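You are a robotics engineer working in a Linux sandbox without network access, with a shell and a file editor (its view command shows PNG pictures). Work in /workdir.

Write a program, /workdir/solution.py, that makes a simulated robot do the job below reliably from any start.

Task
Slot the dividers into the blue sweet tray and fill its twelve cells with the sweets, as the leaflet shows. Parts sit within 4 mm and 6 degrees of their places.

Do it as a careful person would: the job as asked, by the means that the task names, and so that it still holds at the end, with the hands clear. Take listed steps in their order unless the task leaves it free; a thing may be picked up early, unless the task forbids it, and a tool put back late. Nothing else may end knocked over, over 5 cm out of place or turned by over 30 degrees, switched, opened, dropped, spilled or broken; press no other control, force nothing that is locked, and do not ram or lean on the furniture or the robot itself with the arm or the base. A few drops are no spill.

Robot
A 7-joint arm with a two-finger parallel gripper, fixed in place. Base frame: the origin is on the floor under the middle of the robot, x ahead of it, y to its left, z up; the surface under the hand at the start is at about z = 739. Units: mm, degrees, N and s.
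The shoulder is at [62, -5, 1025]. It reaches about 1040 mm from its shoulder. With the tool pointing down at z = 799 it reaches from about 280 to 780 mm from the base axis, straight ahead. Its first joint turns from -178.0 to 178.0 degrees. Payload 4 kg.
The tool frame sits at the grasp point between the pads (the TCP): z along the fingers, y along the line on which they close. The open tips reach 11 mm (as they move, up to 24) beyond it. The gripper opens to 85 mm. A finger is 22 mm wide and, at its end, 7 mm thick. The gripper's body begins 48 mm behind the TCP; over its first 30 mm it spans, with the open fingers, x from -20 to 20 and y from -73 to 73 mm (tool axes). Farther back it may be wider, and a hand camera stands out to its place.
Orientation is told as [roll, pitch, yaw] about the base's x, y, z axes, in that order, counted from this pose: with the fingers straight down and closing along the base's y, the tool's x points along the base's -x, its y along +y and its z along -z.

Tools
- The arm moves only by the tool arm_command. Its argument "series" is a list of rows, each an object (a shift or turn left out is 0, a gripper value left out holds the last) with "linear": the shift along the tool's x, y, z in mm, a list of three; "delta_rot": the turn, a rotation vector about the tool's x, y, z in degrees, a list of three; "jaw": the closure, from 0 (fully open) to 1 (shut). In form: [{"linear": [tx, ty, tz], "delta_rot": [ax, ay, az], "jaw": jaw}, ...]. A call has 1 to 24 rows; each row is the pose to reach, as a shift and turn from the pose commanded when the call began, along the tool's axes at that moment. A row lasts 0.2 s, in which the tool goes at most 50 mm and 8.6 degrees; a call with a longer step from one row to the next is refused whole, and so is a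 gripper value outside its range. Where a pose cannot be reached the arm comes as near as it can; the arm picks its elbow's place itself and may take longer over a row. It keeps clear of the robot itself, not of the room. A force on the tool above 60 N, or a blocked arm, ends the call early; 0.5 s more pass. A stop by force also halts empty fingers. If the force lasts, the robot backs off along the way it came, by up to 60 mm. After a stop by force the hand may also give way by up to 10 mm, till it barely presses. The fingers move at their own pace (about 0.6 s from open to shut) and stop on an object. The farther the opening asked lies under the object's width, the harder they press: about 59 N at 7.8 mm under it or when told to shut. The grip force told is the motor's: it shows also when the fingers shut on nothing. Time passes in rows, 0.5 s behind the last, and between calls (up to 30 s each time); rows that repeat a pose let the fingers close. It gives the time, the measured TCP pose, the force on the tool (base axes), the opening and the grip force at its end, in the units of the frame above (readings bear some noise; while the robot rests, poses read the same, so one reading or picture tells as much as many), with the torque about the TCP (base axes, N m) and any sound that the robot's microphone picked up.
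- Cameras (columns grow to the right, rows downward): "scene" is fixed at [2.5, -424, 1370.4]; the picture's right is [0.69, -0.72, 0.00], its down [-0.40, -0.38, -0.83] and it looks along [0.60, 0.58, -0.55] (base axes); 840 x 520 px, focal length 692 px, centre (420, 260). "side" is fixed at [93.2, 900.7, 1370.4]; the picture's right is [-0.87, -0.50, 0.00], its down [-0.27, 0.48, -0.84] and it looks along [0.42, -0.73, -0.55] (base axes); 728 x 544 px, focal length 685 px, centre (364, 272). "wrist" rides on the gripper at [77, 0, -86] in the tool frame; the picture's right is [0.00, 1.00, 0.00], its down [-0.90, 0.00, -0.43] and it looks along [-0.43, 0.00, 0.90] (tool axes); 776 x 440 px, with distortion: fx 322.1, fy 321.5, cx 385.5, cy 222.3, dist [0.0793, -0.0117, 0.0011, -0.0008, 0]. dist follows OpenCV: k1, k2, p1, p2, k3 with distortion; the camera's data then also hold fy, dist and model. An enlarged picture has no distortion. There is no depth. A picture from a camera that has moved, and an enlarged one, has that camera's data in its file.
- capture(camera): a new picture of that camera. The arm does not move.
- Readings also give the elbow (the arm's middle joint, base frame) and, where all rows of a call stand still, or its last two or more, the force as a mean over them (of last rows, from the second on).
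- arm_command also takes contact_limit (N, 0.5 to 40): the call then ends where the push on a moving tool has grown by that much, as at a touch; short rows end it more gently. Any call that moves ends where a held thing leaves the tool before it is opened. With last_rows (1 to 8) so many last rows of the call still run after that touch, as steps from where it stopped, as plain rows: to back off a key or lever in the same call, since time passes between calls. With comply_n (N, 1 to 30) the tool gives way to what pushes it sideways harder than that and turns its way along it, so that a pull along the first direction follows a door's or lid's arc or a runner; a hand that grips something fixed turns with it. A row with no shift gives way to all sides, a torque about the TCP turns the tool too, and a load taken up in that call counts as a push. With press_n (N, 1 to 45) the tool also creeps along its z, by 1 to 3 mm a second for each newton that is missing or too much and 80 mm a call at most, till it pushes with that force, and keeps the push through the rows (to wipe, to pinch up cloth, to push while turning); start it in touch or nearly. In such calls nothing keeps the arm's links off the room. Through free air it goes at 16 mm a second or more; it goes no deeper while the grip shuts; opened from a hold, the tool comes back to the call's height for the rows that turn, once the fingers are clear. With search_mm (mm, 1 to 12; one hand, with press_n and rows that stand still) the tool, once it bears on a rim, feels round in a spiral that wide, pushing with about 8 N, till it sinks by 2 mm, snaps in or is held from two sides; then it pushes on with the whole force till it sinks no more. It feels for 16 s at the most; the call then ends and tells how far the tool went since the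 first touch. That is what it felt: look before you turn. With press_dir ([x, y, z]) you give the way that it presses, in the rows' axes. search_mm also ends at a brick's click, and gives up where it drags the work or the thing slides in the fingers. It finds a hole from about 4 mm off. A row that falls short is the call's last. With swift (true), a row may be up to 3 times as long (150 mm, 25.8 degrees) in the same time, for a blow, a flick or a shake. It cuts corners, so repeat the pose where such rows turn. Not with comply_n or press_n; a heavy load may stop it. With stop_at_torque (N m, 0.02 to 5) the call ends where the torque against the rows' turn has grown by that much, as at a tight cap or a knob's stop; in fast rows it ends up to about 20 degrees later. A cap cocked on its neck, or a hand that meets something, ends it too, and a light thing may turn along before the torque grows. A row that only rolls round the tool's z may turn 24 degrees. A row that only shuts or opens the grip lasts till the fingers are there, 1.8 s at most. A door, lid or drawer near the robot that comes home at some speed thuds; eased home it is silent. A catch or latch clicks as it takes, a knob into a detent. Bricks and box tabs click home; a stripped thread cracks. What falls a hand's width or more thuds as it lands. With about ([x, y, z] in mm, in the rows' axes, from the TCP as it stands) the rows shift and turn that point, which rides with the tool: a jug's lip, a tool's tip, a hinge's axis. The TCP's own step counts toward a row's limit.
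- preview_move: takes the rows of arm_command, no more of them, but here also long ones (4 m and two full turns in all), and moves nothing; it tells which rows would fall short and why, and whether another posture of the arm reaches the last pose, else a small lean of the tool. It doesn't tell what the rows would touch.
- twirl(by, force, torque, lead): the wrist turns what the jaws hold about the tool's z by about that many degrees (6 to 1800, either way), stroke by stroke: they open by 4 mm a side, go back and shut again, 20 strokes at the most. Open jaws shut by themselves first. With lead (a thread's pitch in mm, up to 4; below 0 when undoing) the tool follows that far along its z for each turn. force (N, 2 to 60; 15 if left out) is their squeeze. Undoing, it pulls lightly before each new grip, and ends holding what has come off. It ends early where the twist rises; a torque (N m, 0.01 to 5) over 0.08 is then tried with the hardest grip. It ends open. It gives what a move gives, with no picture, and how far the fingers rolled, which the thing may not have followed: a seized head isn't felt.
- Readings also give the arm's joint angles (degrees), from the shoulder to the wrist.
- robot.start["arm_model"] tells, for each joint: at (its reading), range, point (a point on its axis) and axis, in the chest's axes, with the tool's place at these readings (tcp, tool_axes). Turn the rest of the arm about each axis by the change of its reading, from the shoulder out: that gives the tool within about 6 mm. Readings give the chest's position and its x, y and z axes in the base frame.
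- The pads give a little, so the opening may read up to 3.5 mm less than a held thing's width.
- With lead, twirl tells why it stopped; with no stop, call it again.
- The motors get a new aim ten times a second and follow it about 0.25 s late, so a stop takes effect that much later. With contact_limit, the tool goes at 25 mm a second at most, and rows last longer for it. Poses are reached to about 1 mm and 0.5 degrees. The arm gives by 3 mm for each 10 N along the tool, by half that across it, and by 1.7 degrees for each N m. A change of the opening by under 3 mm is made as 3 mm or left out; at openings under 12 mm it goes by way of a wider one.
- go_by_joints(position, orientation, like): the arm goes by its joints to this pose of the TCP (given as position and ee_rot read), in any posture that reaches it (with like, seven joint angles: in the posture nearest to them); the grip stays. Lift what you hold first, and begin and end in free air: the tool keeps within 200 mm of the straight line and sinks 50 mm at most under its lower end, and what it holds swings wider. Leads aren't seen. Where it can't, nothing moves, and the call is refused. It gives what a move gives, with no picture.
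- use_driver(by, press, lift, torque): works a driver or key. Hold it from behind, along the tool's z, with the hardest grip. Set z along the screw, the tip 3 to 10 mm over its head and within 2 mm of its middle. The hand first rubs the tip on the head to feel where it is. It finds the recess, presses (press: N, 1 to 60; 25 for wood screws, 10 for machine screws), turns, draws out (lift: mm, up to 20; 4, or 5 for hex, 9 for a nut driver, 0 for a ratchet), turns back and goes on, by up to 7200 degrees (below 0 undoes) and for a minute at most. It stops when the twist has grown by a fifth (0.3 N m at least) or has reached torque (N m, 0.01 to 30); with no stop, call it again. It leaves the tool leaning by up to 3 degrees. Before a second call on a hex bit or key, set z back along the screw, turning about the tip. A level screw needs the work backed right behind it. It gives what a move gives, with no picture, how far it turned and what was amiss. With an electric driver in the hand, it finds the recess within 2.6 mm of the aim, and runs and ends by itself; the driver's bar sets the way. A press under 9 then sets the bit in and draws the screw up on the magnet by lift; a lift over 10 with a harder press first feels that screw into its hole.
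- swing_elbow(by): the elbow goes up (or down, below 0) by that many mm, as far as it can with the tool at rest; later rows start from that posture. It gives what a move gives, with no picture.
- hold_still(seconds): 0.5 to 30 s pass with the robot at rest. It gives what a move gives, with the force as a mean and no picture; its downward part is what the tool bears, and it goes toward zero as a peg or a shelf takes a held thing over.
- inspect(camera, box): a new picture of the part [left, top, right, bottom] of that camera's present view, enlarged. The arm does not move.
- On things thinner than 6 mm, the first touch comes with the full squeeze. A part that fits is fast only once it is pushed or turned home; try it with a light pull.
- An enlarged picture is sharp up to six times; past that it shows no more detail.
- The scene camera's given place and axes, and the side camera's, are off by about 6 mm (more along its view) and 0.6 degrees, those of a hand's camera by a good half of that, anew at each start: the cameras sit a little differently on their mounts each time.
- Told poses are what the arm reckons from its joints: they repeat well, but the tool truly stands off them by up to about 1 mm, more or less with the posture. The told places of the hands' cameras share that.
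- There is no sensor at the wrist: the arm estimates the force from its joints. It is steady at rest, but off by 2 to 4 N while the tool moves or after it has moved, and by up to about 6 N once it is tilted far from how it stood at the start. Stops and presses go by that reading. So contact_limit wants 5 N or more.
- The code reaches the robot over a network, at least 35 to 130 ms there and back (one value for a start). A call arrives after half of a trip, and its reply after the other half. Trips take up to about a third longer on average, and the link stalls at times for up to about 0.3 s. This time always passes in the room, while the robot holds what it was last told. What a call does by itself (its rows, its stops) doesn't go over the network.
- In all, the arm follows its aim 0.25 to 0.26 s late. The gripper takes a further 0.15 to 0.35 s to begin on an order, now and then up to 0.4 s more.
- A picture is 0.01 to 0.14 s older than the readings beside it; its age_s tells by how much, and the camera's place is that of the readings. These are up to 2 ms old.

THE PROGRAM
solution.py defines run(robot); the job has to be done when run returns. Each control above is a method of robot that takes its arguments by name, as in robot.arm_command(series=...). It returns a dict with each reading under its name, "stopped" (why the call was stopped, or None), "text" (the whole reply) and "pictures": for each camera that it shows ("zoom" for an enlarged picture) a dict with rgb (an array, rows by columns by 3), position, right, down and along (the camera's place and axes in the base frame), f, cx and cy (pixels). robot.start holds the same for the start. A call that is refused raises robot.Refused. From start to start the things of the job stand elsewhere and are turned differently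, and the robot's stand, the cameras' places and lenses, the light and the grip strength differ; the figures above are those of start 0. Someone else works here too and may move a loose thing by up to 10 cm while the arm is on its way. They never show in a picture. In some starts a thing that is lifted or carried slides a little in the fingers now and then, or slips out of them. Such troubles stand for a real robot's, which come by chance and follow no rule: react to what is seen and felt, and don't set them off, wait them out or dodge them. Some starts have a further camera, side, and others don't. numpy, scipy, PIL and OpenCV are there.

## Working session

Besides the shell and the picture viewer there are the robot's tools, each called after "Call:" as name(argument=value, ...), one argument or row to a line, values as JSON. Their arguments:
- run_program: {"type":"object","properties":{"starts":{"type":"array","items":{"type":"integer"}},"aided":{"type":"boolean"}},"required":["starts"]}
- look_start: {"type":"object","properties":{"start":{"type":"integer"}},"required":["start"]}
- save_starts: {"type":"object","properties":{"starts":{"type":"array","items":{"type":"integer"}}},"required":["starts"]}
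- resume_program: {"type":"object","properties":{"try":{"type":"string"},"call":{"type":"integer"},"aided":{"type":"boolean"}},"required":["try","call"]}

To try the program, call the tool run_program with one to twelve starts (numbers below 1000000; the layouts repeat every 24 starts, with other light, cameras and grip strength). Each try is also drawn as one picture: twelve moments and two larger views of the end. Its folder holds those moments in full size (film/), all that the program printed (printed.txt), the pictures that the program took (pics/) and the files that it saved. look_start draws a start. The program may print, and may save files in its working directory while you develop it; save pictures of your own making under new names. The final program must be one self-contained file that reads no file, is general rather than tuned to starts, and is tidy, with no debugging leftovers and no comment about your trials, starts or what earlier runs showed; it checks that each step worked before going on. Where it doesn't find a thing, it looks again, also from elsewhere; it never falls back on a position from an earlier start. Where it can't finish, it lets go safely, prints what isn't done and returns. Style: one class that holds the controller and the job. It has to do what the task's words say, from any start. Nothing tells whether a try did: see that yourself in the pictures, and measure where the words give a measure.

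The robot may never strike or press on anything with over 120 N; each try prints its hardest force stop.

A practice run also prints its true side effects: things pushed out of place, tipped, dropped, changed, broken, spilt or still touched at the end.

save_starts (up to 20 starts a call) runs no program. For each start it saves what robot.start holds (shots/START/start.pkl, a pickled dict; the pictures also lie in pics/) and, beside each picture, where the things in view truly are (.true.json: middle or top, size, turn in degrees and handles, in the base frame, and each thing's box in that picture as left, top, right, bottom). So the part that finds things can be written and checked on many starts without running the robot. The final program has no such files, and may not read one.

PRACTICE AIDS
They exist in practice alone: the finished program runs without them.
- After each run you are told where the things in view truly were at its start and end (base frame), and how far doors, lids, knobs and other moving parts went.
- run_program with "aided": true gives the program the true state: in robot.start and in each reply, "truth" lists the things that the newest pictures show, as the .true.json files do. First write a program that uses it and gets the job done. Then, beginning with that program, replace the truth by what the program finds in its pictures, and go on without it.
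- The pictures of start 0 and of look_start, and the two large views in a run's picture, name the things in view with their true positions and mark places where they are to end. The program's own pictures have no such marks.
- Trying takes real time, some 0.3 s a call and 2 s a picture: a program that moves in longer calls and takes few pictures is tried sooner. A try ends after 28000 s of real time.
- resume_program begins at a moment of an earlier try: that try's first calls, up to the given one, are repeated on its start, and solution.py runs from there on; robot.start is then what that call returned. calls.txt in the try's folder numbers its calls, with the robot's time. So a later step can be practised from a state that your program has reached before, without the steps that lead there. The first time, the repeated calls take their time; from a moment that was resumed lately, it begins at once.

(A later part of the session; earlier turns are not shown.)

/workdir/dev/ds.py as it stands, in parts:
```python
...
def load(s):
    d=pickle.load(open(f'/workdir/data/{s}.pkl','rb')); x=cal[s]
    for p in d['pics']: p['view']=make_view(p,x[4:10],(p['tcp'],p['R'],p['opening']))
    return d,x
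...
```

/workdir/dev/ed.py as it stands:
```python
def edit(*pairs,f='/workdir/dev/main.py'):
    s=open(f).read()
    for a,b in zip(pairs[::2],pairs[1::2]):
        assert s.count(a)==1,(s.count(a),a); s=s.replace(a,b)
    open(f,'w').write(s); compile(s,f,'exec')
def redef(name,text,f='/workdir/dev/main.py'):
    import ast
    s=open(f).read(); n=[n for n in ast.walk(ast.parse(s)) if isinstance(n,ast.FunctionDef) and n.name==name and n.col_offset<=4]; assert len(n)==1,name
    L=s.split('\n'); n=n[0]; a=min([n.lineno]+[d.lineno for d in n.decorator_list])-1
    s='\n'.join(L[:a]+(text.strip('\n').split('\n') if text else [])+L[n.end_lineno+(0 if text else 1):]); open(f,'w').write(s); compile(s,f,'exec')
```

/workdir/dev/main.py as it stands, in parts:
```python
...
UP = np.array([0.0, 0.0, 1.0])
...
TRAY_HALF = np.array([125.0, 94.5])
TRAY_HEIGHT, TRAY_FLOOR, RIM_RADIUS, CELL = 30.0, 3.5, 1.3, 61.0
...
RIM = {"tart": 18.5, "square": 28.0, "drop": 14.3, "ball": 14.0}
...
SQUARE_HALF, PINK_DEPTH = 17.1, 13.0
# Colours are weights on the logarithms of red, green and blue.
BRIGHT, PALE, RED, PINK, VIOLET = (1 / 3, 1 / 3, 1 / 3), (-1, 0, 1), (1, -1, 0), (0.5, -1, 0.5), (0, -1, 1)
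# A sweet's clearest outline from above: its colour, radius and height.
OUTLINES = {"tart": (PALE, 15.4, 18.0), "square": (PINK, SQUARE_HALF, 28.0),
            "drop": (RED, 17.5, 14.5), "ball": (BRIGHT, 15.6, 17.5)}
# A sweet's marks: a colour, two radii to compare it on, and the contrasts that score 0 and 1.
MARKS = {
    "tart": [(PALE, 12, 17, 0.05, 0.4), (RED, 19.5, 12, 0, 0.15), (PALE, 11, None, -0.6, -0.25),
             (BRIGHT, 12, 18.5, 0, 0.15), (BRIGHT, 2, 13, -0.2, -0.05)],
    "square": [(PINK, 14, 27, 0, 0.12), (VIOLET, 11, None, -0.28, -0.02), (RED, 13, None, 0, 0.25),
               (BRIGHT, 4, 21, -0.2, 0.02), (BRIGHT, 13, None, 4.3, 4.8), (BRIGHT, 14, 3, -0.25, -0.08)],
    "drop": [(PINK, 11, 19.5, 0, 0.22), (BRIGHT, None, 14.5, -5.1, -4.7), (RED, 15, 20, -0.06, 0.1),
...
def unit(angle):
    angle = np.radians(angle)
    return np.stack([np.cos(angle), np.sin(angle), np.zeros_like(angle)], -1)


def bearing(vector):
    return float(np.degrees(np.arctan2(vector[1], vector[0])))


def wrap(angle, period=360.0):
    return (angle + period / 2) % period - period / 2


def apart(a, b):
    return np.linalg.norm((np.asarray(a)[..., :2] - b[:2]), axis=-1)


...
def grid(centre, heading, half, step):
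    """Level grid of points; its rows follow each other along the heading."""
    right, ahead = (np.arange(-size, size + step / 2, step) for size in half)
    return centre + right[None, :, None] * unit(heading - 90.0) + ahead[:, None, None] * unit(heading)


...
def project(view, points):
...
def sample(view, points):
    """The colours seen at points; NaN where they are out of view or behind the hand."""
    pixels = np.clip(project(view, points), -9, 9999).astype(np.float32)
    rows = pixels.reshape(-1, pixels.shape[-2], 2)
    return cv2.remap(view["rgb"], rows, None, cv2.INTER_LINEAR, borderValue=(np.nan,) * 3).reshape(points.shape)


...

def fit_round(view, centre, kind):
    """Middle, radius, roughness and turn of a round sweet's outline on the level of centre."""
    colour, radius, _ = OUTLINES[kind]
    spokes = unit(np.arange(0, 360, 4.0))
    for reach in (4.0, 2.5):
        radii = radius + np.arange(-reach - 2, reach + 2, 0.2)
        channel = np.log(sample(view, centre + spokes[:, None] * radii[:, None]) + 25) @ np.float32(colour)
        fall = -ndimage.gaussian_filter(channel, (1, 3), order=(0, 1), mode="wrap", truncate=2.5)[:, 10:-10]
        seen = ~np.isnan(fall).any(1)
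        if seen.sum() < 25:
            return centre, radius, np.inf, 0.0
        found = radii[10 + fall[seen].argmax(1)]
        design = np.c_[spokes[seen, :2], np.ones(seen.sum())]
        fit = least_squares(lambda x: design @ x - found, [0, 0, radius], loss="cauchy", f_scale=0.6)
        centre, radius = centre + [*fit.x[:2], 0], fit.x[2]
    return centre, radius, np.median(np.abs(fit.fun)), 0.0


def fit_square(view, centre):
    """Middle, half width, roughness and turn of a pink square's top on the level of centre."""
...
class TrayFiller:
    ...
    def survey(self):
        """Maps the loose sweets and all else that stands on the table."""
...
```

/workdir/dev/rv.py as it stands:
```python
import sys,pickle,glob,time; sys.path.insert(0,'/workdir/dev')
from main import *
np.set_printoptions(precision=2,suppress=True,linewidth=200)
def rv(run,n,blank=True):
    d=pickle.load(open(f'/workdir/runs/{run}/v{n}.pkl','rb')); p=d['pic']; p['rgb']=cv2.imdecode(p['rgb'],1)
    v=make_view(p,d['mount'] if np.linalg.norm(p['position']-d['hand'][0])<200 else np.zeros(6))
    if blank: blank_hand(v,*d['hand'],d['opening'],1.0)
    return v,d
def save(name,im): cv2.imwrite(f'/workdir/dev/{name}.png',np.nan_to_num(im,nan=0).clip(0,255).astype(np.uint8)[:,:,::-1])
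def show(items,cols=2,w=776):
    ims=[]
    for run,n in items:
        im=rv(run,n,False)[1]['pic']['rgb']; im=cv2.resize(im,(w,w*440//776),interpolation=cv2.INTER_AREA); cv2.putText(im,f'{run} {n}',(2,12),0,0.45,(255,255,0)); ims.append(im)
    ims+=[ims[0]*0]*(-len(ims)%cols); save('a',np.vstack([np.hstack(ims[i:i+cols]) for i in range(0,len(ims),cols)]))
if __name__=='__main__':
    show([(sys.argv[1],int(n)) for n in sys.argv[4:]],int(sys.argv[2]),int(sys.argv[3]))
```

```bash
cd /workdir/runs; cat > ../dev/L <<'EOF'
#!/bin/bash
# L run start from to
sed -n "$3,$4p" /workdir/runs/$1_start$2/log.txt | grep -v "^ *> \(measure\|plan_gr\|track\|held\|sweet_pl\)\|inspect" | sed 's/  */ /g; s/\[ /[/g; s/ \]/]/g; s/ t [0-9.]* / /; s/capture wrist/cap/' | uniq | cut -c1-${5:-170}
EOF
chmod +x ../dev/L; L=../dev/L; $L 018 1 36 47; echo; $L 018 4 88 112; echo; $L 018 5 262 291 230
```

```text
 #22 arm 5 [577.9 212.9 821.3] F [-0.7 -1.6 -1.5] op 2.3 80.3 j [5 48 -27 81 21 53 43] 
 < take_divider [578.4 212.9 775.9 80.2 4.]
 > insert_divider 242.0 (0 0.5) 90.0 4 2
 #23 arm 8 [741.3 238.5 820.4] F [-1. -0.5 -1.2] op 2.3 80.1 j [13 74 -25 20 21 85 62] 
 #24 cap
 HELD long divider [-0.9 0.8 21.4] tilt 0 yaw 0.272
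 < track_tray True [707.8 204.8 736. -5.2] err [-0.2 -0.2 -0. -0.2]
 #25 arm 3 [738.2 200.7 815.1] F [-0.2 -0.5 -0.7] op 2.3 79.7 j [10 71 -24 28 22 82 62] 
 #26 arm 20 [738.9 202.1 776.6] F [-0.5 -0.9 -0.6] op 2.3 80.2 j [9 72 -25 33 21 75 62] STOP stopped in row 20: the force on the tool changed by as much 
 < insert_divider False
Traceback (most recent call last):

 #43 arm 15 [454.2 237.9 831.9] F [-0.9 1.2 0.] op 85.2 0 j [76 46 47 100 -10 46 -88] 
 #44 cap
 > fit_divider view [476. 205.2 766.9] -56.4 181.0
 < fit_divider ([475.7 205.2 766.9] -56.6)
 < find_divider ([475.7 205.2 766.9] -56.6)
 #45 arm 9 [476. 205. 808.7] F [-1.4 0.4 1.7] op 16.1 0.1 j [44 40 27 102 -25 44 -60] 
 #46 arm 2 [476.1 205.2 773.4] F [0. -1.4 0.] op 16.1 0.1 j [42 43 25 103 -27 39 -58] 
 #47 arm 1 [476.1 205.2 773.5] F [-0.1 -1.4 0.2] op 2.5 72.2 j [42 43 25 103 -27 39 -58] 
 #48 arm 5 [475.5 205. 818.9] F [-1.5 -0.8 -1.8] op 0 61.9 j [44 38 28 101 -24 45 -60] STOP stopped in row 5: the held thing left the tool; the commande
 #49 arm 1 [475.6 205. 818.9] F [-1.6 -0.8 -1.8] op 16.1 0 j [44 38 28 101 -24 45 -60] 
 > find_divider 2 -90.0
 #50 arm 9 [454. 238. 832.1] F [-1.7 -0.3 -1.] op 84.9 0.2 j [75 46 45 100 -9 46 -89] 
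 #51 cap
 > fit_divider view [475.7 205.2 766.9] -56.6 181.0
 < fit_divider None
 #52 arm 16 [416.4 166.2 951.1] F [0.9 -0.9 0.8] op 84.9 0 j [40 6 17 124 -6 30 9] 
 #53 cap
 > spot_rack view [467.7 192.5 766.9] 27.4 (0 1 2)
 < spot_rack [476. 205.3 766.9 33.8]
 #54 arm 15 [453.7 237.9 831.6] F [0.3 0.2 -3.] op 84.9 0 j [77 47 49 101 -12 46 -85] 
 #55 cap
 > fit_divider view [476. 205.3 766.9] -56.2 181.0
 < fit_divider None
 #56 arm 15 [388.7 219.5 950.3] F [0.1 -1.3 -0.4] op 84.9 0 j [58 6 25 124 0 29 -6] 
 #57 cap

 < plan_grasp ([558.8 -77.9 775.6 36.5 25.] True) room 33.2 turn 45.4
 #131 arm 14 [559.2 -77.7 810.9] F [1. -1. 0.6] op 74.8 0.1 j [-9 38 17 110 116 -36 -66] 
 #132 cap
 < measure ([562.9 -74.5 737.9] 0 0.999) off [0.3 0.6 0.]
 < plan_grasp ([559.1 -77.4 775.6 36.6 25.] True) room 33.7 turn 45.4
 #134 arm 5 [559.5 -77.7 801.] F [0. -0.3 1.7] op 54.0 0.1 j [-10 39 16 110 114 -35 -64] 
 #135 arm 7 [559.1 -77.5 775.1] F [2.5 -1.6 0.8] op 54.0 0.1 j [-12 42 14 111 110 -33 -59] 
 #136 cap
 < measure ([562.5 -74.3 737.9] 0 0.999) off [-0.4 0.2 0.]
 #138 arm 1 [559.1 -77.5 775.6] F [2.5 -1.9 1.9] op 39.6 4.9 j [-12 42 14 111 110 -32 -59] 
 #139 arm 6 [559.1 -77.3 817.6] F [-0.2 -1.1 0.] op 39.6 5.3 j [-9 37 18 110 117 -37 -67] 
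 < take_sweet True
 > put_sweet tart (1.5 1)
 #140 arm 20 [666.3 31.1 816.9] F [-0.4 0. 0.4] op 39.6 5.2 j [51 84 98 92 94 -73 -175] SHORT out of reach, approached as far as the arm can: row 16 (row 16: joint 7 at its end (1 is at the shoulder); short by 9.0 mm and 3.0 degre
 #141 arm 6 [586.8 25.2 937.7] F [0.4 -0.4 1.] op 39.6 4.9 j [58 72 109 102 106 -80 -168] 
 > take_posture 3.45
 #142 arm 10 [489.6 24.3 1044.9] F [1. 0.3 -0.2] op 39.6 5.1 j [51 49 103 87 131 -102 -130] 
 < take_posture None
 #143 arm 15 [694.8 38.9 854.5] F [1. -0.8 0.4] op 39.6 5.1 j [45 82 102 82 95 -82 -175] SHORT out of reach, approached as far as the arm can: row 12 (row 12: joint 7 at its end (1 is at the shoulder); short by 6.0 mm and 1.0 degr
 #144 arm 6 [613.9 32.3 974.4] F [1.4 -1. 1.8] op 39.6 5.6 j [52 70 112 91 106 -90 -167] 
 > take_posture 3.45
 #145 arm 9 [488.7 25.2 1044.2] F [1.9 -0.4 -0.4] op 39.6 5.4 j [51 48 102 88 132 -100 -131] 
 < take_posture None
FAIL the arm does not get to where it has to work
```

```bash
cd /workdir/runs; L=../dev/L; grep -n "^> fill" 018_start0/log.txt | tr '\n' ' '; $L 018 0 432 620 150
```

```text
180:> fill tart (-1.5 1) 262:> fill tart (1.5 1) 315:> fill tart (-1.5 -1) 370:> fill tart (1.5 -1) 425:> fill square (-0.5 1) 480:> fill square (-1.5 0) 563:> fill square (1.5 0) 777:> fill square (0.5 -1) 832:> fill drop (0.5 1) 888:> fill drop (-0.5 -1) 946:> fill ball (-0.5 0) 1004:> fill ball (0.5 0)  < measure ([541.2 409.5 738.] 34.2 0.995) off [0.1 0.8 0.]
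 < plan_grasp ([538.4 407.6 782.2 34.2 10.] True) room 25.5 turn -6.25
 #201 arm 6 [538.6 407.6 798.] F [-1. -1. -1.1] op 44.9 0.1 j [48 50 15 77 -15 44 4] 
 #202 arm 5 [538.7 407.2 781.4] F [-0.2 -0.3 0.5] op 44.9 0 j [48 52 14 77 -15 42 4] 
 #203 cap
 < measure ([541.3 409.5 738.] 34.2 0.978) off [0.1 -0. 0.]
 #205 arm 1 [538.7 407.4 781.8] F [-0.5 0.1 0.6] op 34.8 10.4 j [48 52 14 77 -15 42 4] 
 #206 arm 6 [538. 407.7 824.4] F [-0.8 -2.1 -0.4] op 34.8 10.1 j [49 48 15 76 -14 47 3] 
 < take_sweet True
 > put_sweet square (-0.5 1)
 #207 arm 22 [672.2 245.3 823.5] F [-0.9 -1.8 -1.7] op 34.8 9.8 j [34 53 23 67 -20 53 -3] 
 #208 cap
 HELD pink coconut square [-2.1 -0.5 28.6] tilt 0 yaw 0.0344
 < track_tray True [654.3 213.3 738. 7.] err [0.3 0.3 -1. -0.]
 HELD pink coconut square [-2.1 -0.5 28.6] tilt 0 yaw 0.0344
 < measure ([674.5 248.8 779.3] 6.91 0.964) off [-0.9 3.2 0.]
 < held_sweet -0.0526 load [-7.7 -0. 48.]
 #210 arm 5 [710.3 250.9 820.1] F [0.8 -0.3 -1.] op 34.8 10.3 j [31 58 23 56 -20 58 -4] 
 #211 arm 8 [710.4 251.1 789.3] F [-1.2 -1.6 1.8] op 34.8 10.2 j [31 60 22 57 -20 55 -4] 
 #212 cap
 HELD pink coconut square [-1.3 -0.5 28.5] tilt 0 yaw -0.0132
 < measure ([710.5 259.1 740.7] 7.05 1) off [-0.7 8. 0.]
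 < held_sweet 0.0334 load [-7.4 -0. 48.1]
 #214 arm 1 [710.3 251. 788.9] F [-0.6 -1.4 1.7] op 39.6 0.1 j [31 60 22 57 -20 55 -4] 
 #215 arm 4 [710.5 250.7 812.2] F [-0.3 -0.6 -2.2] op 39.6 0.1 j [31 59 22 56 -19 57 -4] 
 < put_sweet True
 #216 arm 6 [672.1 246.1 826.7] F [0.5 -0.6 -2.4] op 75.6 0.1 j [33 53 22 67 -19 53 -4] 
 #217 cap
 < track_tray True [654.4 212.8 738. 7.] err [0.4 -0.2 -1. -0.]
 < measure ([713.7 251.6 741.5] 6.71 1.04) off [2.5 1.1 0.]
 < sweet_placed True square (-0.5 1) TRUE ([-0.9 3.3 3.] 0 0)
< fill None
> fill square (-1.5 0)
 > take_sweet {square [502. 496.6 738.] None} (-1.5 0)
 < plan_grasp ([496.9 490.9 782.2 48.3 25.] True) room 18.9 turn -7.11e-15
 #219 arm 21 [496.7 490.6 808.] F [-0.1 -0.3 -1.9] op 75.6 0 j [51 46 5 89 -12 19 10] 
 #220 cap
 < measure ([506.3 498.8 738.] 10.4 1.02) off [4.3 2.2 0.]
 < plan_grasp ([505.7 502.1 782.2 100.4 -10.] True) room 13.6 turn 52.0
 #222 arm 15 [506. 501.6 808.4] F [-1.1 -2.1 -0.9] op 75.6 0 j [51 70 0 29 7 86 47] 
 #223 cap
 < measure ([506.3 497.5 738.] 10.5 0.968) off [-0. -1.3 0.]
 < plan_grasp ([509.6 498.1 782.2 10.5 -10.] True) room 18.2 turn -37.4
 #225 arm 19 [509.6 498.2 808.3] F [-2.6 -0.1 -0.5] op 75.1 0.1 j [45 73 1 22 -7 92 -34] 
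 #226 cap
 < measure ([505.5 498.3 738.] 10.4 0.968) off [-0.8 0.9 0.]
 < plan_grasp ([508.8 499. 782.2 10.4 -10.] True) room 18.8 turn -37.6
 #228 arm 5 [508.9 499.2 798.6] F [-0.9 -0.4 -0.7] op 45.1 0 j [45 73 1 23 -7 91 -34] 
 #229 arm 5 [508.6 498.7 782.1] F [-0.9 -0.1 0.2] op 45.1 0 j [45 74 1 24 -7 89 -33] 
 #230 cap
 < measure ([505.9 498.6 738.] 10.3 0.947) off [0.4 0.2 0.]
 #232 arm 1 [508.7 498.8 782.5] F [-1.2 -0.1 0.4] op 34.8 11.2 j [45 74 1 24 -7 89 -33] 
 #233 arm 6 [509.1 499.2 824.5] F [-0.6 -0.8 -1.8] op 34.8 11.2 j [45 72 1 20 -7 94 -34] 
 < take_sweet True
 > put_sweet square (-1.5 0)
 #234 arm 24 [557.8 289.2 823.3] F [-2.1 0.9 -1.1] op 34.8 11.4 j [36 47 20 80 -30 55 -86] 
 #235 arm 5 [643.3 299.6 823.8] F [-0.3 -1. -0.1] op 34.8 11.4 j [31 57 21 57 -30 67 -90] 
 #236 cap
 HELD pink coconut square [2.8 1. 29.8] tilt 0 yaw 0.0404
 < track_tray True [655. 213.6 738. 7.] err [1. 0.6 -1. -0.]
 HELD pink coconut square [2.8 1. 29.8] tilt 0 yaw 0.0404
 < measure ([645.8 303.1 779.6] 6.92 0.917) off [2.9 -0. 0.]
 < held_sweet -0.0406 load [-2.1 -0. 53.7]
 #238 arm 2 [644.8 293.3 820.5] F [1. 0.4 0.5] op 34.8 11.5 j [30 57 21 58 -30 66 -90] 
 #239 arm 8 [646.1 293.2 789.4] F [0.6 0.6 3.5] op 34.8 11.0 j [30 59 20 59 -30 63 -89] 
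 #240 cap
 HELD short divider [25.6 1.5 28.3] tilt 0 yaw -0.0163
 HELD pink coconut square [2.3 0.8 29.4] tilt 0 yaw -0.0163
 HELD short divider [25.6 1.5 28.3] tilt 0 yaw -0.0163
 HELD pink coconut square [2.3 0.8 29.4] tilt 0 yaw -0.0163
 < measure ([648.3 306.1 736.9] 7.61 0.957) off [3.4 1.4 0.]
 < held_sweet 0.598 load [-6.7 -0. 59.1]
 #242 arm 3 [645.8 288.4 789.4] F [-0.2 1.3 2.4] op 34.8 12.0 j [30 59 20 60 -30 63 -88] 
 #243 cap
 HELD short divider [21.8 1. 29.] tilt 0 yaw -0.0163
 HELD pink coconut square [2.5 0.6 29.4] tilt 0 yaw -0.0163
 HELD short divider [21.8 1. 29.] tilt 0 yaw -0.0163
 HELD pink coconut square [2.5 0.6 29.4] tilt 0 yaw -0.0163
 < measure ([645.5 307.2 732.4] 7.35 0.891) off [1.7 1.9 0.]
 < held_sweet 0.333 load [-19.2 -0. 74.1]
 #245 arm 1 [645.8 288.1 789.1] F [0.3 -0.7 2.9] op 39.1 0 j [30 59 20 59 -30 63 -88] 
 #246 arm 4 [645.7 286.9 811.8] F [-0.4 -2.4 -0.8] op 39.1 0.1 j [30 58 20 58 -29 66 -89] 
 < put_sweet True
 #247 arm 5 [645.8 287.9 826.5] F [-1.6 -1.6 0.7] op 75.1 0.1 j [30 57 21 58 -29 67 -89] 
 #248 cap
 < track_tray True [655. 213.6 738. 7.] err [1. 0.6 -1. -0.]
 < measure ([645.7 291. 741.5] 7.65 1.03) off [1.8 -13.4 0.]
 < sweet_placed False square (-1.5 0) TRUE ([13. 0.6 3.] 0 0)
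< fill None
> fill square (1.5 0)
 > take_sweet {square [522.6 -81.8 738.] None} (1.5 0)
 < plan_grasp ([519.3 -81.2 782.2 -10. 10.] False) room 27.8 turn 0
 #250 arm 21 [519.1 -81. 807.7] F [-2.3 0.4 -1.2] op 75.1 0 j [-7 34 3 112 -4 23 3] 
 #251 cap
 < measure ([523. -81.2 738.] 82.8 0.988) off [0.4 0.6 0.]
 < plan_grasp ([519.7 -80.8 782.2 -7.2 10.] False) room 27.1 turn 2.76
 #253 arm 5 [519.4 -80.6 797.8] F [-0.9 -1.6 -1.6] op 45.1 0.1 j [-9 35 1 112 -3 22 6] 
 #254 arm 5 [519.5 -80.6 782.2] F [0. -1.1 0.2] op 45.1 0.1 j [-9 37 1 112 -3 19 6] 
 #255 cap
 < measure ([523.2 -81.3 738.] 82.8 0.973) off [0.2 -0.1 0.]
 #257 arm 1 [519.8 -80.6 782.6] F [-1.2 -0.1 -0.9] op 34.8 11.9 j [-9 37 1 112 -3 20 6] 
 #258 arm 6 [519.2 -80.8 824.2] F [-1.2 -1.1 -1.1] op 34.8 12.1 j [-9 32 1 110 -3 27 6] 
 < take_sweet False
 > relay {square [523. -81.2 738.] 82.8}
 #259 arm 6 [564.7 16.7 824.4] F [-0.4 -1.3 -1.] op 34.8 12.7 j [14 36 14 102 -6 33 -26] 
 #260 cap
 HELD pink coconut square [-1.4 -0. 29.6] tilt 0 yaw 0.301
 < measure ([567.9 13.9 780.2] 61.9 0.948) off [0.3 -1.3 0.]
 < held_sweet 0.247 load [-7.6 0. 50.1]
 #262 arm 2 [566.9 15.1 789.9] F [-0.9 -2.1 1.7] op 34.8 12.4 j [13 40 13 103 -7 28 -25] 
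 #263 arm 1 [567. 15.1 790.] F [-1.6 -1.7 1.5] op 47.3 0.1 j [14 40 13 103 -7 29 -26] 
 #264 arm 4 [567.3 16.2 811.5] F [-1.6 -0.6 -1.6] op 47.3 0.1 j [14 38 14 102 -7 32 -26] 
 < relay True
 > take_sweet {square [568.1 15.1 738.] None} (1.5 0)
 < plan_grasp ([564.7 15. 782.2 1.7 10.] False) room 13.7 turn -2.22e-16
 #265 arm 10 [565.1 15.3 808.6] F [0.7 0.3 -2.2] op 75.1 0.1 j [2 37 1 104 0 28 0] 
 #266 cap
 < measure ([571.7 11.6 738.] 64.1 0.991) off [3.6 -3.4 0.]
 < plan_grasp ([568.7 13.1 782.2 -25.9 10.] False) room 29.6 turn -27.4
 #268 arm 9 [568.2 13.3 808.] F [-0.8 -0.7 -1.9] op 75.1 0 j [13 38 13 102 -6 31 -23] 
 #269 cap
 < measure ([571.6 11.6 738.] 64.1 0.986) off [-0.1 -0.1 0.]
 < plan_grasp ([568.6 13. 782.2 -25.9 10.] False) room 29.6 turn -27.3
 #271 arm 5 [568.7 13.1 798.6] F [0.3 -1.4 -0.7] op 45.1 0.1 j [13 39 13 102 -6 30 -23] 
 #272 arm 5 [568.4 12.5 781.9] F [-1.7 -1.7 -0.7] op 45.1 0 j [12 41 12 103 -7 27 -23] 
 #273 cap
 < measure ([571.6 11.5 738.] 64.3 0.973) off [-0. -0.1 0.]
 #275 arm 1 [568.5 12.6 782.1] F [-1.7 -1.8 -0.7] op 34.8 12.7 j [12 41 12 103 -7 27 -23] 
```

```bash
cd /workdir/dev; cat > cl.py <<'EOF'
from rv import *
ims=[]
for run in sys.argv[1:]:
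    cl,sw,tray=pickle.load(open(f'/workdir/runs/{run}/survey.pkl','rb'))
    A=np.array([unit(tray[3]-90),unit(tray[3]),UP]).T; P=(cl-tray[:3])@A
    im=np.full((420,500,3),255,np.uint8); f=lambda p:(int(250+p[0]*.55),int(190-p[1]*.55))
    cv2.rectangle(im,f(-TRAY_HALF),f(TRAY_HALF),(0,0,255))
    for p in P[np.argsort(P[:,2])]: cv2.circle(im,f(p),1,[int(c) for c in cv2.applyColorMap(np.uint8([[min(p[2],255)]]),cv2.COLORMAP_JET)[0,0,::-1]],-1)
    for s in sw: cv2.circle(im,f((s['foot']-tray[:3])@A),11,(0,160,0))
    cv2.putText(im,run,(2,12),0,0.45,(0,0,0)); ims.append(im)
    near=(np.abs(P[:,:2])<TRAY_HALF+25).all(1); print(run,near.sum(),P[near][np.argsort(-P[near][:,2])[:4]].round().tolist())
save('a',np.hstack(ims))
EOF
python cl.py 018_start0 018_start6 018_start7; cd ../runs; L=../dev/L;  $L 018 5 255 263 | grep arm;  grep -n " arm " 018_start6/log.txt | awk -F'j \\[' '{split($2,a," "); if(a[6]<0 && !s){print prev; print $0; s=1} if(a[6]>0) s=0; prev=$0}' | cut -c1-150
```

```text
018_start0 155 [[-147.0, 47.0, 299.0], [134.0, 69.0, 299.0], [-149.0, 23.0, 296.0], [-146.0, 23.0, 296.0]]
018_start6 208 [[150.0, 46.0, 299.0], [149.0, 50.0, 299.0], [-130.0, 67.0, 299.0], [-147.0, 48.0, 299.0]]
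018_start7 147 [[-144.0, 38.0, 299.0], [-145.0, 34.0, 299.0], [-137.0, 32.0, 299.0], [-137.0, 36.0, 299.0]]
277:  #138 arm 6 t 221.9 [ 634.4 -178.4  811.7] F [ 2.6  1.7 -2. ] op 40.0 5.2 j [-62  63 -50  86   7  33  75] 
280:  #139 arm 24 t 227.5 [621.9 -49.9 810.4] F [1.7 2.6 1. ] op 40.0 5.4 j [ -8  52 -36 102 -90 -63  43] 
770:  #421 arm 6 t 579.1 [821.1 162.5 816.6] F [ 2.9  3.6 -3.8] op 46.4 0 j [  5  69  25  49 -75  66 102] 
773:  #422 arm 15 t 582.9 [732.7 212.2 816.6] F [ 1.7  2.4 -1.2] op 46.4 0.1 j [  49   56   34   90 -144   -7   96] 
```

View /workdir/dev/a.png

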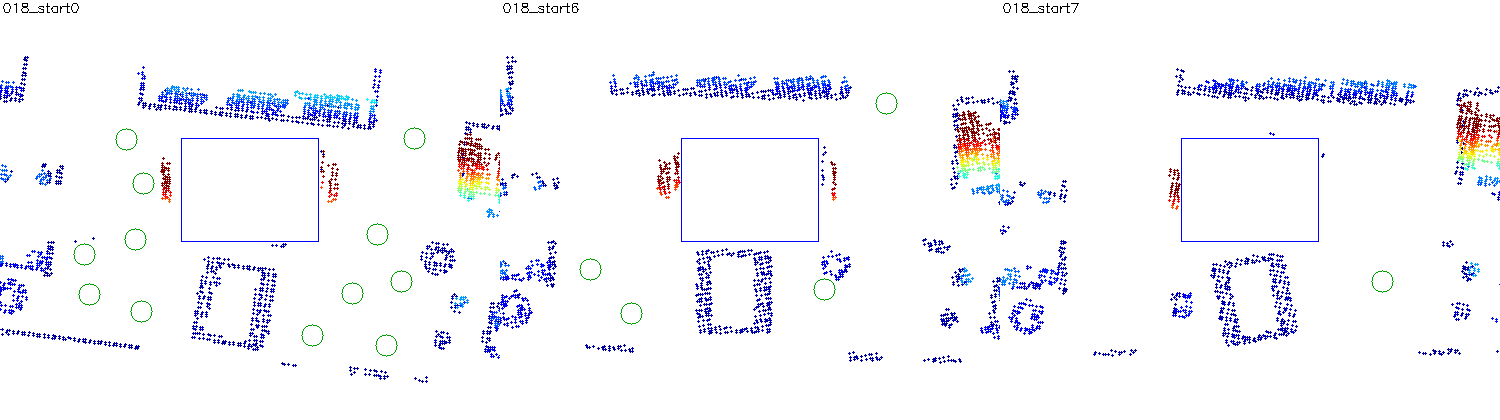

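```bash
cd /workdir/runs; L=../dev/L; $L 018 6 756 778 140; echo ---3; $L 018 3 352 385 140 | grep -v "cap$"; echo ...; $L 018 3 405 429 140| grep -v "cap$"; echo ---2; $L 018 2 752 761 140;  $L 018 2 876 891 140| grep -v "cap$"; $L 018 2 1174 1184 140; echo ---3;  $L 018 3 846 862 140 | grep -v "cap$"; $L 018 3 1220 1229 140
```

```text
 #413 arm 19 [825.8 162. 802.1] F [0.6 0.5 -1.7] op 75.2 0.2 j [5 76 31 29 -66 75 89] 
 #414 cap
 < measure ([824.7 170.1 732.7] 5.92 1.02) off [-3.3 1.4 0.]
 < plan_grasp ([821.2 162.2 774.2 65.9 45.] False) room 20.6 turn 53.9
 #416 arm 6 [821.4 162.7 790.4] F [1.7 1.6 -3.1] op 58.2 0.1 j [5 72 23 48 -75 65 103] 
 #417 arm 5 [821.7 162.5 773.9] F [1.6 1.3 -1.] op 58.2 0 j [4 73 23 48 -76 64 105] 
 #418 cap
 < measure ([824.6 169.6 732.7] 6.01 1.01) off [-0.2 -0.5 0.]
 #420 arm 1 [821.7 162.5 774.4] F [1.6 1. -0.7] op 46.4 0.3 j [4 73 23 48 -76 64 104] 
 #421 arm 6 [821.1 162.5 816.6] F [2.9 3.6 -3.8] op 46.4 0 j [5 69 25 49 -75 66 102] 
 < take_sweet False
 > relay {square [824.7 170.1 732.7] 5.92}
 #422 arm 15 [732.7 212.2 816.6] F [1.7 2.4 -1.2] op 46.4 0.1 j [49 56 34 90 -144 -7 96] 
 #423 cap
 < measure None
 < held_sweet None load [-23.2 0. 35.5]
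---3
 < measure ([545.9 327.5 749.4] 0 1) off [0.7 0.7 0.]
 < plan_grasp ([543.6 324.8 787.1 49. 10.] False) room 18.3 turn 15.1
 #173 arm 5 [543. 324.9 812.4] F [-0.4 -0.9 0.] op 54.0 0.1 j [36 44 7 87 -12 39 26] 
 #174 arm 7 [543.4 324.6 786.] F [0.1 -1.4 0.5] op 54.0 0 j [36 46 6 88 -12 36 26] 
 < measure ([545.8 327.1 749.4] 0 1) off [-0.1 -0.4 0.]
 #177 arm 1 [544.3 324.8 789.8] F [0.3 -0.4 2.6] op 38.0 0.5 j [36 46 6 88 -12 36 26] 
 #178 arm 6 [543.5 324.4 829.7] F [-0.1 1. -1.9] op 38.0 0.1 j [36 42 7 86 -11 41 25] 
 < take_sweet False
 > relay {tart [545.9 327.5 749.4] 0}
 #179 arm 11 [577.1 242.1 828.9] F [0. 1. -0.7] op 38.0 0.2 j [44 44 27 88 -20 43 -15] 
 < measure None
 < held_sweet None load [-3.1 0. 37.7]
 < relay False
 #181 arm 1 [577. 242.4 829.] F [-0.1 1.1 -0.7] op 50.0 0.1 j [44 44 27 88 -20 43 -15] 
 > survey
 #182 arm 19 [419.5 -62.1 1011.3] F [0.2 -0.1 -0.7] op 84.7 0.1 j [43 3 55 112 -2 55 0] 
 #184 arm 3 [405.7 -114.5 1011.3] F [-0.4 0.2 -0.2] op 84.7 0.1 j [35 3 59 112 -5 56 11] 
 #186 arm 3 [459.2 -128.9 1011.1] F [-1.5 -2. -1.1] op 84.7 0.1 j [27 14 57 103 -16 59 21] 
 #188 arm 7 [655.5 -122. 995.2] F [-0.6 -0.4 0.4] op 84.7 0.2 j [20 27 45 97 -38 33 29] 
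 #190 arm 3 [642.2 -174.9 996.] F [-1.4 -0.2 -1.7] op 84.7 0 j [11 27 43 97 -42 34 38] 
 #192 arm 3 [588.7 -160.8 995.4] F [0. -1. 0.3] op 84.7 0 j [15 19 44 107 -39 29 38] 
...
 < measure ([548.5 327.6 749.4] 0 1) off [-0. 1.1 0.]
 < plan_grasp ([546.1 325. 787.1 48.9 10.] True) room 17.4 turn 15.1
 #209 arm 5 [545.8 324.9 812.4] F [0.2 -2.4 -0.7] op 54.0 0.1 j [32 44 0 86 -4 39 20] 
 #210 arm 7 [545.6 325. 786.5] F [0.4 -0.4 -1.5] op 54.0 0 j [32 47 0 87 -4 36 20] 
 < measure ([548.3 327.4 749.4] 0 1) off [-0.2 -0.2 0.]
 #213 arm 1 [548.3 325.4 791.6] F [-0.6 -2.2 2.6] op 35.9 1.7 j [31 46 0 87 -5 36 20] 
 #214 arm 6 [546.3 324.8 829.5] F [0.4 -0.6 0.3] op 38.8 0 j [32 43 0 85 -4 41 19] 
 < take_sweet True
 > put_sweet tart (-1.5 -1)
 #215 arm 20 [683. 170. 829.6] F [-1.1 -0.2 -0.6] op 38.8 0.2 j [34 58 35 59 -22 65 -64] 
 < track_tray True [720.8 63.2 749.4 -14.1] err [-0.2 -0.8 0.4 -0.1]
 < measure None
 < held_sweet None load [-3.1 0. 37.7]
 < put_sweet False
 #217 arm 1 [682.8 170.2 829.5] F [-1.2 -0.2 -0.8] op 49.6 0 j [34 58 35 59 -22 65 -64] 
---2
 < track_tray True [727.6 41.9 741.7 -3.5] err [-0.4 0.9 -0.3 0.5]
 HELD pink coconut square [0.5 -0.5 30.4] tilt 0 yaw -0.481
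 < measure None
 < held_sweet None load [4.4 0. 44.1]
 < put_sweet False
 #375 arm 1 [723.1 -46.1 828.] F [0.5 0.1 0.3] op 45.6 0.1 j [-11 65 -38 45 44 80 68] 
 < plan_grasp ([453.1 -70.4 775.1 -10.2 5.] True) room 45.5 turn 0
 #446 arm 16 [453.4 -70.4 815.5] F [-0.1 -0.2 1.3] op 75.3 0.1 j [-23 31 -18 118 20 28 -19] 
 < measure ([453.4 -68. 741.7] 0 1.1) off [-1.4 2.7 0.]
 < plan_grasp ([451.7 -67.7 775.1 -9.8 5.] True) room 43.2 turn 0
 #449 arm 5 [451.6 -68.2 805.4] F [-0.3 0.2 1.3] op 51.2 0 j [-22 32 -17 119 21 26 -20] 
 #450 arm 7 [451.8 -67.9 775.1] F [-0.5 -0.3 -0.7] op 51.2 0.1 j [-19 36 -13 120 23 20 -22] 
 < measure ([450. -68.6 741.7] 0 1.02) off [-3.4 -0.6 0.]
 < take_sweet None
 #660 cap
 HELD coconut drop [-1.1 -0. 19.7] tilt 0 yaw -18.4
 < track_tray True [728.2 41.9 741.7 -3.6] err [0.2 0.9 -0.3 0.4]
 HELD coconut drop [-1.1 -0. 19.7] tilt 0 yaw -18.4
 < measure None
 < held_sweet None load [-2.4 0. 34.]
 < put_sweet False
---3
 < measure ([675.7 -255.4 749.4] 37.5 1) off [-0.5 1.2 0.]
 < plan_grasp ([671. -249.3 793.6 -52.5 25.] True) room 33.6 turn -30.3
 #452 arm 9 [671.4 -249.8 819.6] F [0.5 -0.7 -0.5] op 75.2 0 j [14 61 60 83 -56 43 2] 
 < measure ([675.7 -255.3 749.4] 37.4 1) off [0. 0.1 0.]
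 < plan_grasp ([671. -249.2 793.6 -52.6 25.] True) room 33.8 turn -30.4
 #455 arm 5 [671. -248.8 809.5] F [1. 0.2 0.9] op 45.2 0.1 j [14 61 59 84 -57 42 2] 
 #456 arm 5 [671.1 -249. 793.] F [0.3 -0.9 0.1] op 45.2 0 j [14 62 58 84 -58 40 3] 
 < measure None
 < take_sweet None
 #694 arm 22 [745.8 25. 824.6] F [-0.6 -0.5 -1.7] op 41.6 17.4 j [15 63 43 50 -43 74 48] 
 #695 cap
 < track_tray True [720.7 63.5 749.4 -14.2] err [-0.3 -0.5 0.4 -0.2]
 < measure None
 < held_sweet None load [-1.1 0. 33.5]
 < put_sweet False
```

```bash
cd /workdir/dev; cat > idx.py <<'EOF'
# index of (run,n,kind,foot,yaw,context) for all sweets near the camera in kept plain views
from rv import *
import os,re
KIND={'coconut tart':'tart','coconut drop':'drop','pink coconut square':'square','tamarind ball':'ball'}
out=[]
for run in sorted(os.path.basename(r) for a in sys.argv[1:] for r in glob.glob(f'/workdir/runs/{a}_start*')):
    for n in sorted(int(m) for m in re.findall(r'#(\d+) capture wrist',open(f'/workdir/runs/{run}/log.txt').read())):
        d=pickle.load(open(f'/workdir/runs/{run}/v{n}.pkl','rb'))
        if not d['mount'].any() or not d['truth']: continue
        p,R=d['hand']
        for t in d['truth']:
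            c=np.array(t['centre'])
            if t['name'] in KIND and np.linalg.norm(c-p)<95 and t['tilt']<8 and abs((c-p)@R[:,1])<20:
                z=t['foot_top_z'][0]-d['tray'][2]
                ctx='held' if d['load'] is not None and np.linalg.norm(c-p)<35 else 'bottom' if np.linalg.norm(c-p)<35 else 'placed' if apart(c,d['tray'])<125 else 'hover'
                if d['load'] is not None and ctx!='held': continue
                out.append((run,n,KIND[t['name']],np.r_[c[:2],t['foot_top_z'][0]],t['yaw'],ctx))
pickle.dump(out,open('/workdir/data/idx.pkl','wb'))
import collections; print(sorted(collections.Counter((o[2],o[5]) for o in out).items()))
EOF
python idx.py 018; cat > t_show.py <<'EOF'
from rv import *
I=pickle.load(open('/workdir/data/idx.pkl','rb')); rng=np.random.default_rng(1); rows=[]
for kind in('drop','ball','square'):
  for ctxs in (('hover','bottom'),('held','placed')):
    row=[]
    for ctx in ctxs:
        S=[o for o in I if o[2]==kind and o[5]==ctx]
        for i in np.linspace(0,len(S)-1,4).astype(int):
            run,n,k,foot,yaw,_=S[i]; v,d=rv(run,n); c=foot+RIM[k]*UP; e=v['eye']-c
            im=sample(v,grid(c,bearing(d['hand'][1][:,0]),(30,30),0.36))[::-1].copy()
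            cv2.putText(im,f'{np.degrees(np.arctan2(np.hypot(*e[:2]),e[2])):.0f}',(2,12),0,0.45,(255,0,0)); cv2.drawMarker(im,(83,83),(0,255,255),0,8); row.append(im)
    rows.append(np.hstack(row))
save('a',np.vstack(rows))
EOF
python t_show.py
```

```text
[(('ball', 'bottom'), 13), (('ball', 'held'), 25), (('ball', 'hover'), 15), (('ball', 'placed'), 12), (('drop', 'bottom'), 6), (('drop', 'held'), 9), (('drop', 'hover'), 7), (('drop', 'placed'), 2), (('square', 'bottom'), 48), (('square', 'held'), 48), (('square', 'hover'), 69), (('square', 'placed'), 17), (('tart', 'bottom'), 26), (('tart', 'held'), 35), (('tart', 'hover'), 29), (('tart', 'placed'), 18)]
```

View /workdir/dev/a.png

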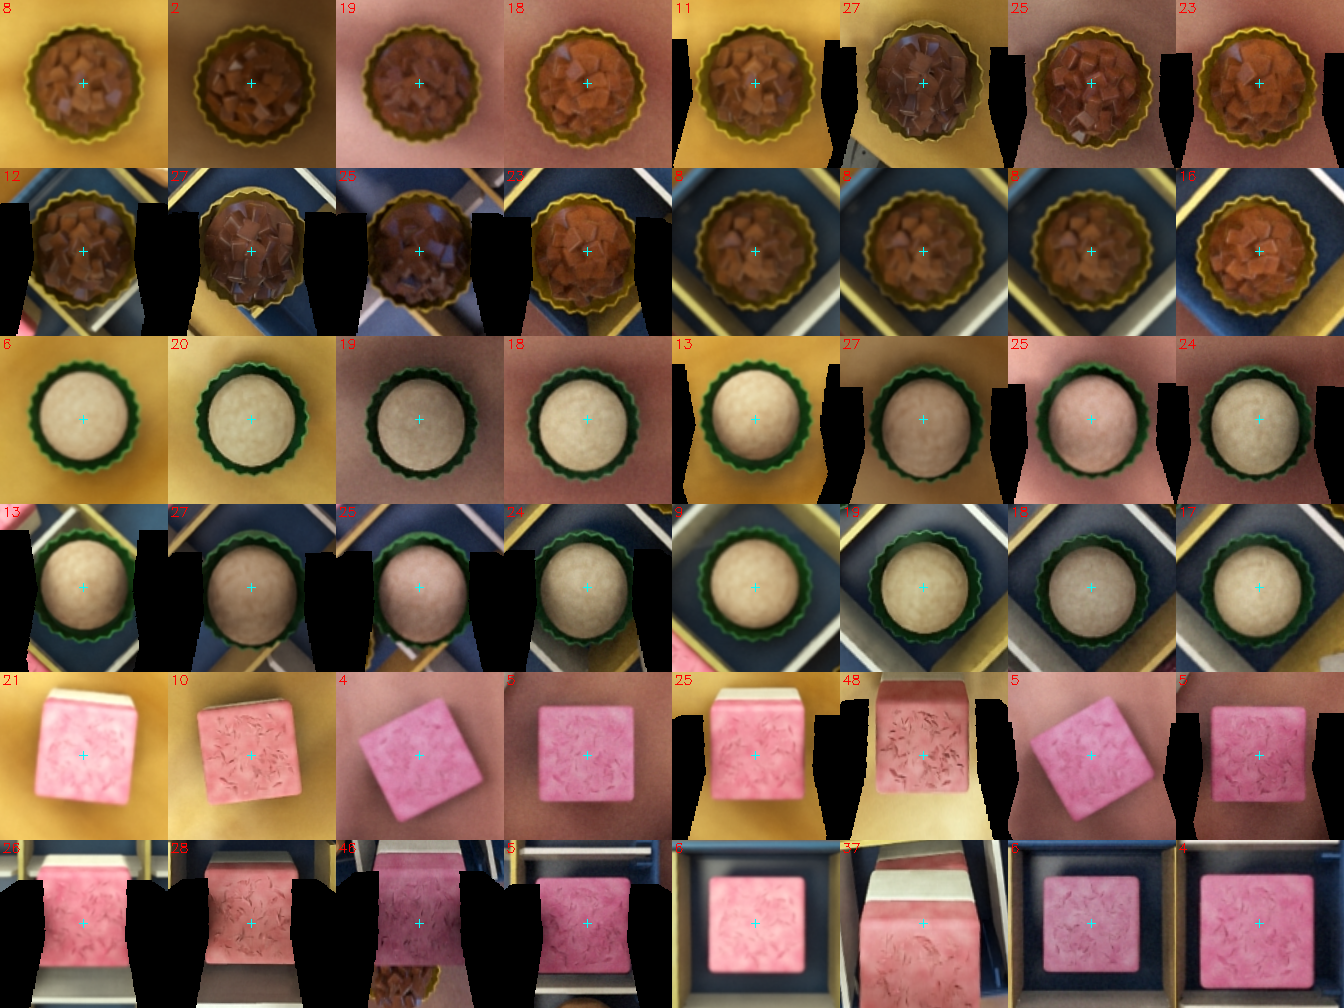

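```bash
cd /workdir/dev; cat > e2.py <<'EOF'
from ed import *
edit('''BRIGHT, PALE, RED, PINK, VIOLET = (1 / 3, 1 / 3, 1 / 3), (-1, 0, 1), (1, -1, 0), (0.5, -1, 0.5), (0, -1, 1)
# A sweet's clearest outline from above: its colour, radius and height.
OUTLINES = {"tart": (PALE, 15.4, 18.0), "square": (PINK, SQUARE_HALF, 28.0),
            "drop": (RED, 17.5, 14.5), "ball": (BRIGHT, 15.6, 17.5)}''',
'''BRIGHT, PALE, RED, PINK, VIOLET = (1 / 3, 1 / 3, 1 / 3), (-1, 0, 1), (1, -1, 0), (0.5, -1, 0.5), (0, -1, 1)
GREEN, YELLOW = (-0.5, 1, -0.5), (0.5, 0.5, -0.3)
# A sweet's clearest outline from above: its colour, radius and height. The drop's is a thin line.
OUTLINES = {"tart": (PALE, 15.4, 18.0), "square": (PINK, SQUARE_HALF, 28.0),
            "drop": (YELLOW, 20.5, 14.3), "ball": (GREEN, 20.0, 14.0)}''')
redef('fit_round','''
def fit_round(view, centre, kind):
    """Middle, radius, roughness and turn of a round sweet's outline on the level of centre."""
    colour, radius, _ = OUTLINES[kind]
    spokes, order = unit(np.arange(0, 360, 2.5)), 2 if kind == "drop" else 1
    for reach in (4.5, 2.0):
        radii = radius + np.arange(-reach - 2, reach + 2, 0.2)
        channel = np.log(sample(view, centre + spokes[:, None] * radii[:, None]) + 25) @ np.float32(colour)
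        channel -= channel[:, :1]
        fall = -ndimage.gaussian_filter1d(channel, 3, order=order, truncate=3.3)[:, 10:-10]
        seen = ~np.isnan(fall).any(1)
        if seen.sum() < 30:
            return centre, radius, np.inf, 0.0
        found = radii[10 + fall[seen].argmax(1)] - radius
        design = np.c_[spokes[seen, :2], np.ones(seen.sum())]
        fit = least_squares(lambda x: design @ x - found, np.zeros(3), loss="cauchy", f_scale=0.8)
        centre, radius = centre + [*fit.x[:2], 0], radius + fit.x[2]
    return centre, radius, np.median(np.abs(fit.fun)), 0.0
''')
EOF
python e2.py; cat > t_m.py <<'EOF'
from rv import *
import main,os
if not os.path.exists('/workdir/data/crops.pkl') or 'new' in sys.argv:
    C=[]
    for run,n,k,foot,yaw,ctx in pickle.load(open('/workdir/data/idx.pkl','rb')):
        v,d=rv(run,n); u=project(v,foot+20*UP).astype(int); x0,y0=max(u[0]-150,0),max(u[1]-150,0)
        v['rgb']=v['rgb'][y0:u[1]+150,x0:u[0]+150].astype(np.float16); v['centre']=v['centre']-[x0,y0]
        if ctx!='held' and foot[2]-d['tray'][2]>6: continue
        if ctx!='held': foot[2]=d['tray'][2]+(TRAY_FLOOR if ctx=='placed' else 0)
        C.append((run,n,k,foot,yaw,ctx,v,bearing(d['hand'][1][:,0])))
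    pickle.dump(C,open('/workdir/data/crops.pkl','wb'))
C=pickle.load(open('/workdir/data/crops.pkl','rb'))
for c in C: c[6]['rgb']=c[6]['rgb'].astype(np.float32)
def test(kinds,off=2):
    rng=np.random.default_rng(0)
    for kind in kinds:
        for ctx in('hover','bottom','held','placed'):
            R=[]
            for run,n,k,foot,yaw,c,v,h in C:
                if k!=kind or c!=ctx: continue
                top=foot+OUTLINES[k][2]*UP; g=top+off*unit(rng.uniform(0,360))
                p,s,r,t=fit_square(v,g) if k=='square' else fit_round(v,g,k)
                e=v['eye']-top; R.append([(p-top)@unit(h),(p-top)@unit(h+90),s,r,wrap(t-yaw,90)*(k=='square'),e@unit(h)/e[2]])
            R=np.array(R); print(kind,ctx,len(R),'med',np.median(R,0)[:5],'max',np.abs(R-np.median(R,0)).max(0)[:5],'slope',np.polyfit(R[:,5],R[:,0],1)[0].round(1))
if __name__=='__main__': test(MARKS)
EOF
python t_m.py
```

```text
tart hover 29 med [-0.43 -0.19 15.61  0.13  0.  ] max [1.59 1.87 0.41 0.12 0.  ] slope -0.5
tart bottom 26 med [-0.39 -0.15 15.53  0.16  0.  ] max [1.54 1.74 0.4  0.12 0.  ] slope -0.1
tart held 35 med [-0.34 -0.26 14.88  0.39  0.  ] max [1.47 2.14 0.62 0.27 0.  ] slope 0.6
tart placed 18 med [-0.54 -0.06 15.57  0.14  0.  ] max [1.35 1.47 0.26 0.09 0.  ] slope -0.3
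square hover 68 med [-0.08 -0.13 17.13  0.34  0.03] max [ 1.84  2.11  0.92   inf 43.97] slope 0.1
square bottom 47 med [-0.07 -0.17 16.85  0.34  0.03] max [2.26 2.39 0.82 0.44 0.79] slope 0.7
square held 48 med [ 0.19 -0.13 16.36  0.04  0.25] max [3.56 8.02 2.37 0.64 2.48] slope 0.1
square placed 15 med [-0.57 -0.17 17.93  0.13 -0.04] max [3.6  2.88 1.87 1.63 1.67] slope -2.8
drop hover 7 med [-0.69 -0.09 20.92  0.28  0.  ] max [1.24 1.22 0.13 0.07 0.  ] slope -0.0
drop bottom 6 med [-0.92 -0.17 21.04  0.27  0.  ] max [1.22 1.24 0.12 0.08 0.  ] slope -0.3
drop held 9 med [-0.54  0.19 20.97  0.29  0.  ] max [1.66 1.97 0.36 0.15 0.  ] slope 0.5
drop placed 2 med [-0.46  0.6  21.02  0.24  0.  ] max [0.9  0.75 0.01 0.02 0.  ] slope -12.4
ball hover 15 med [-0.36 -0.15 20.02  0.27  0.  ] max [1.83 1.83 0.37 0.33 0.  ] slope 0.8
ball bottom 13 med [-0.73 -0.34 20.42  0.27  0.  ] max [2.24 1.88 0.48 0.08 0.  ] slope -1.7
ball held 25 med [-0.44 -0.15 20.69  0.25  0.  ] max [1.79 2.32 0.56 0.24 0.  ] slope -1.7
ball placed 12 med [-1.03 -0.31 20.54  0.28  0.  ] max [2.32 2.35 0.37 0.06 0.  ] slope -3.2
```

```bash
cd /workdir/dev; cat > t_m2.py <<'EOF'
from t_m import *
import collections
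S=collections.defaultdict(list)
for run,n,k,foot,yaw,c,v,h in C:
    if k=='square': continue
    top=foot+OUTLINES[k][2]*UP
    p,s,r,t=fit_round(v,top,k); S[run].append([(p-top)@unit(h),(p-top)@unit(h+90),*(p-top)[:2]])
for r in S: a=np.array(S[r]); print(r,len(a),a.mean(0),a.std(0))
EOF
python t_m2.py; cd ../runs; for s in 0 2 3 5 6 7; do echo -n "$s: "; grep -h "HELD \(coc\|tam\|pink\)" 018_start$s/log.txt | uniq | sed 's/.*\[ *//' | awk '{s+=$2;q+=$2*$2;n++} END{printf "held y mean %.2f sd %.2f  ", s/n, sqrt(q/n-s*s/n/n)}'; grep "< calibrate" 018_start$s/log.txt; done
```

```text
018_start0 31 [ 0.14 -0.17  0.24 -0.25] [0.76 0.35 0.67 0.43]
018_start2 33 [0.52 0.1  0.44 0.21] [0.39 0.3  0.37 0.4 ]
018_start3 36 [-0.82 -0.47 -0.49 -0.86] [0.47 0.36 0.41 0.32]
018_start5 25 [-0.63 -0.42 -0.3  -0.75] [0.67 0.33 0.55 0.41]
018_start6 30 [-0.52 -0.72 -0.28 -0.94] [0.47 0.51 0.34 0.46]
018_start7 42 [-0.76  1.   -1.27  0.51] [0.54 0.67 0.47 0.47]
0: held y mean -0.13 sd 0.47  < calibrate True [654.4 211.4 738.    7. ] err [ 0.4 -0.6 -1.   0. ]
2: held y mean 0.22 sd 0.41  < calibrate True [730.4  40.1 741.7  -3.6] err [ 0.4  0.1 -0.3  0.4]
3: held y mean -0.23 sd 0.38  < calibrate True [719.4  55.4 749.4 -13.3] err [-0.6 -0.6  0.4 -0.3]
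5: held y mean -0.33 sd 0.40  < calibrate True [668.3 123.3 737.9   4.1] err [ 0.3 -0.7 -0.1  0.1]
6: held y mean -0.40 sd 0.35  < calibrate True [689.6  24.7 732.7 -10.3] err [-0.4 -1.3 -0.3  0.7]
7: held y mean 0.76 sd 0.64  < calibrate True [687.9 327.4 737.7  10.3] err [-1.1  0.4 -0.3  0.3]
```

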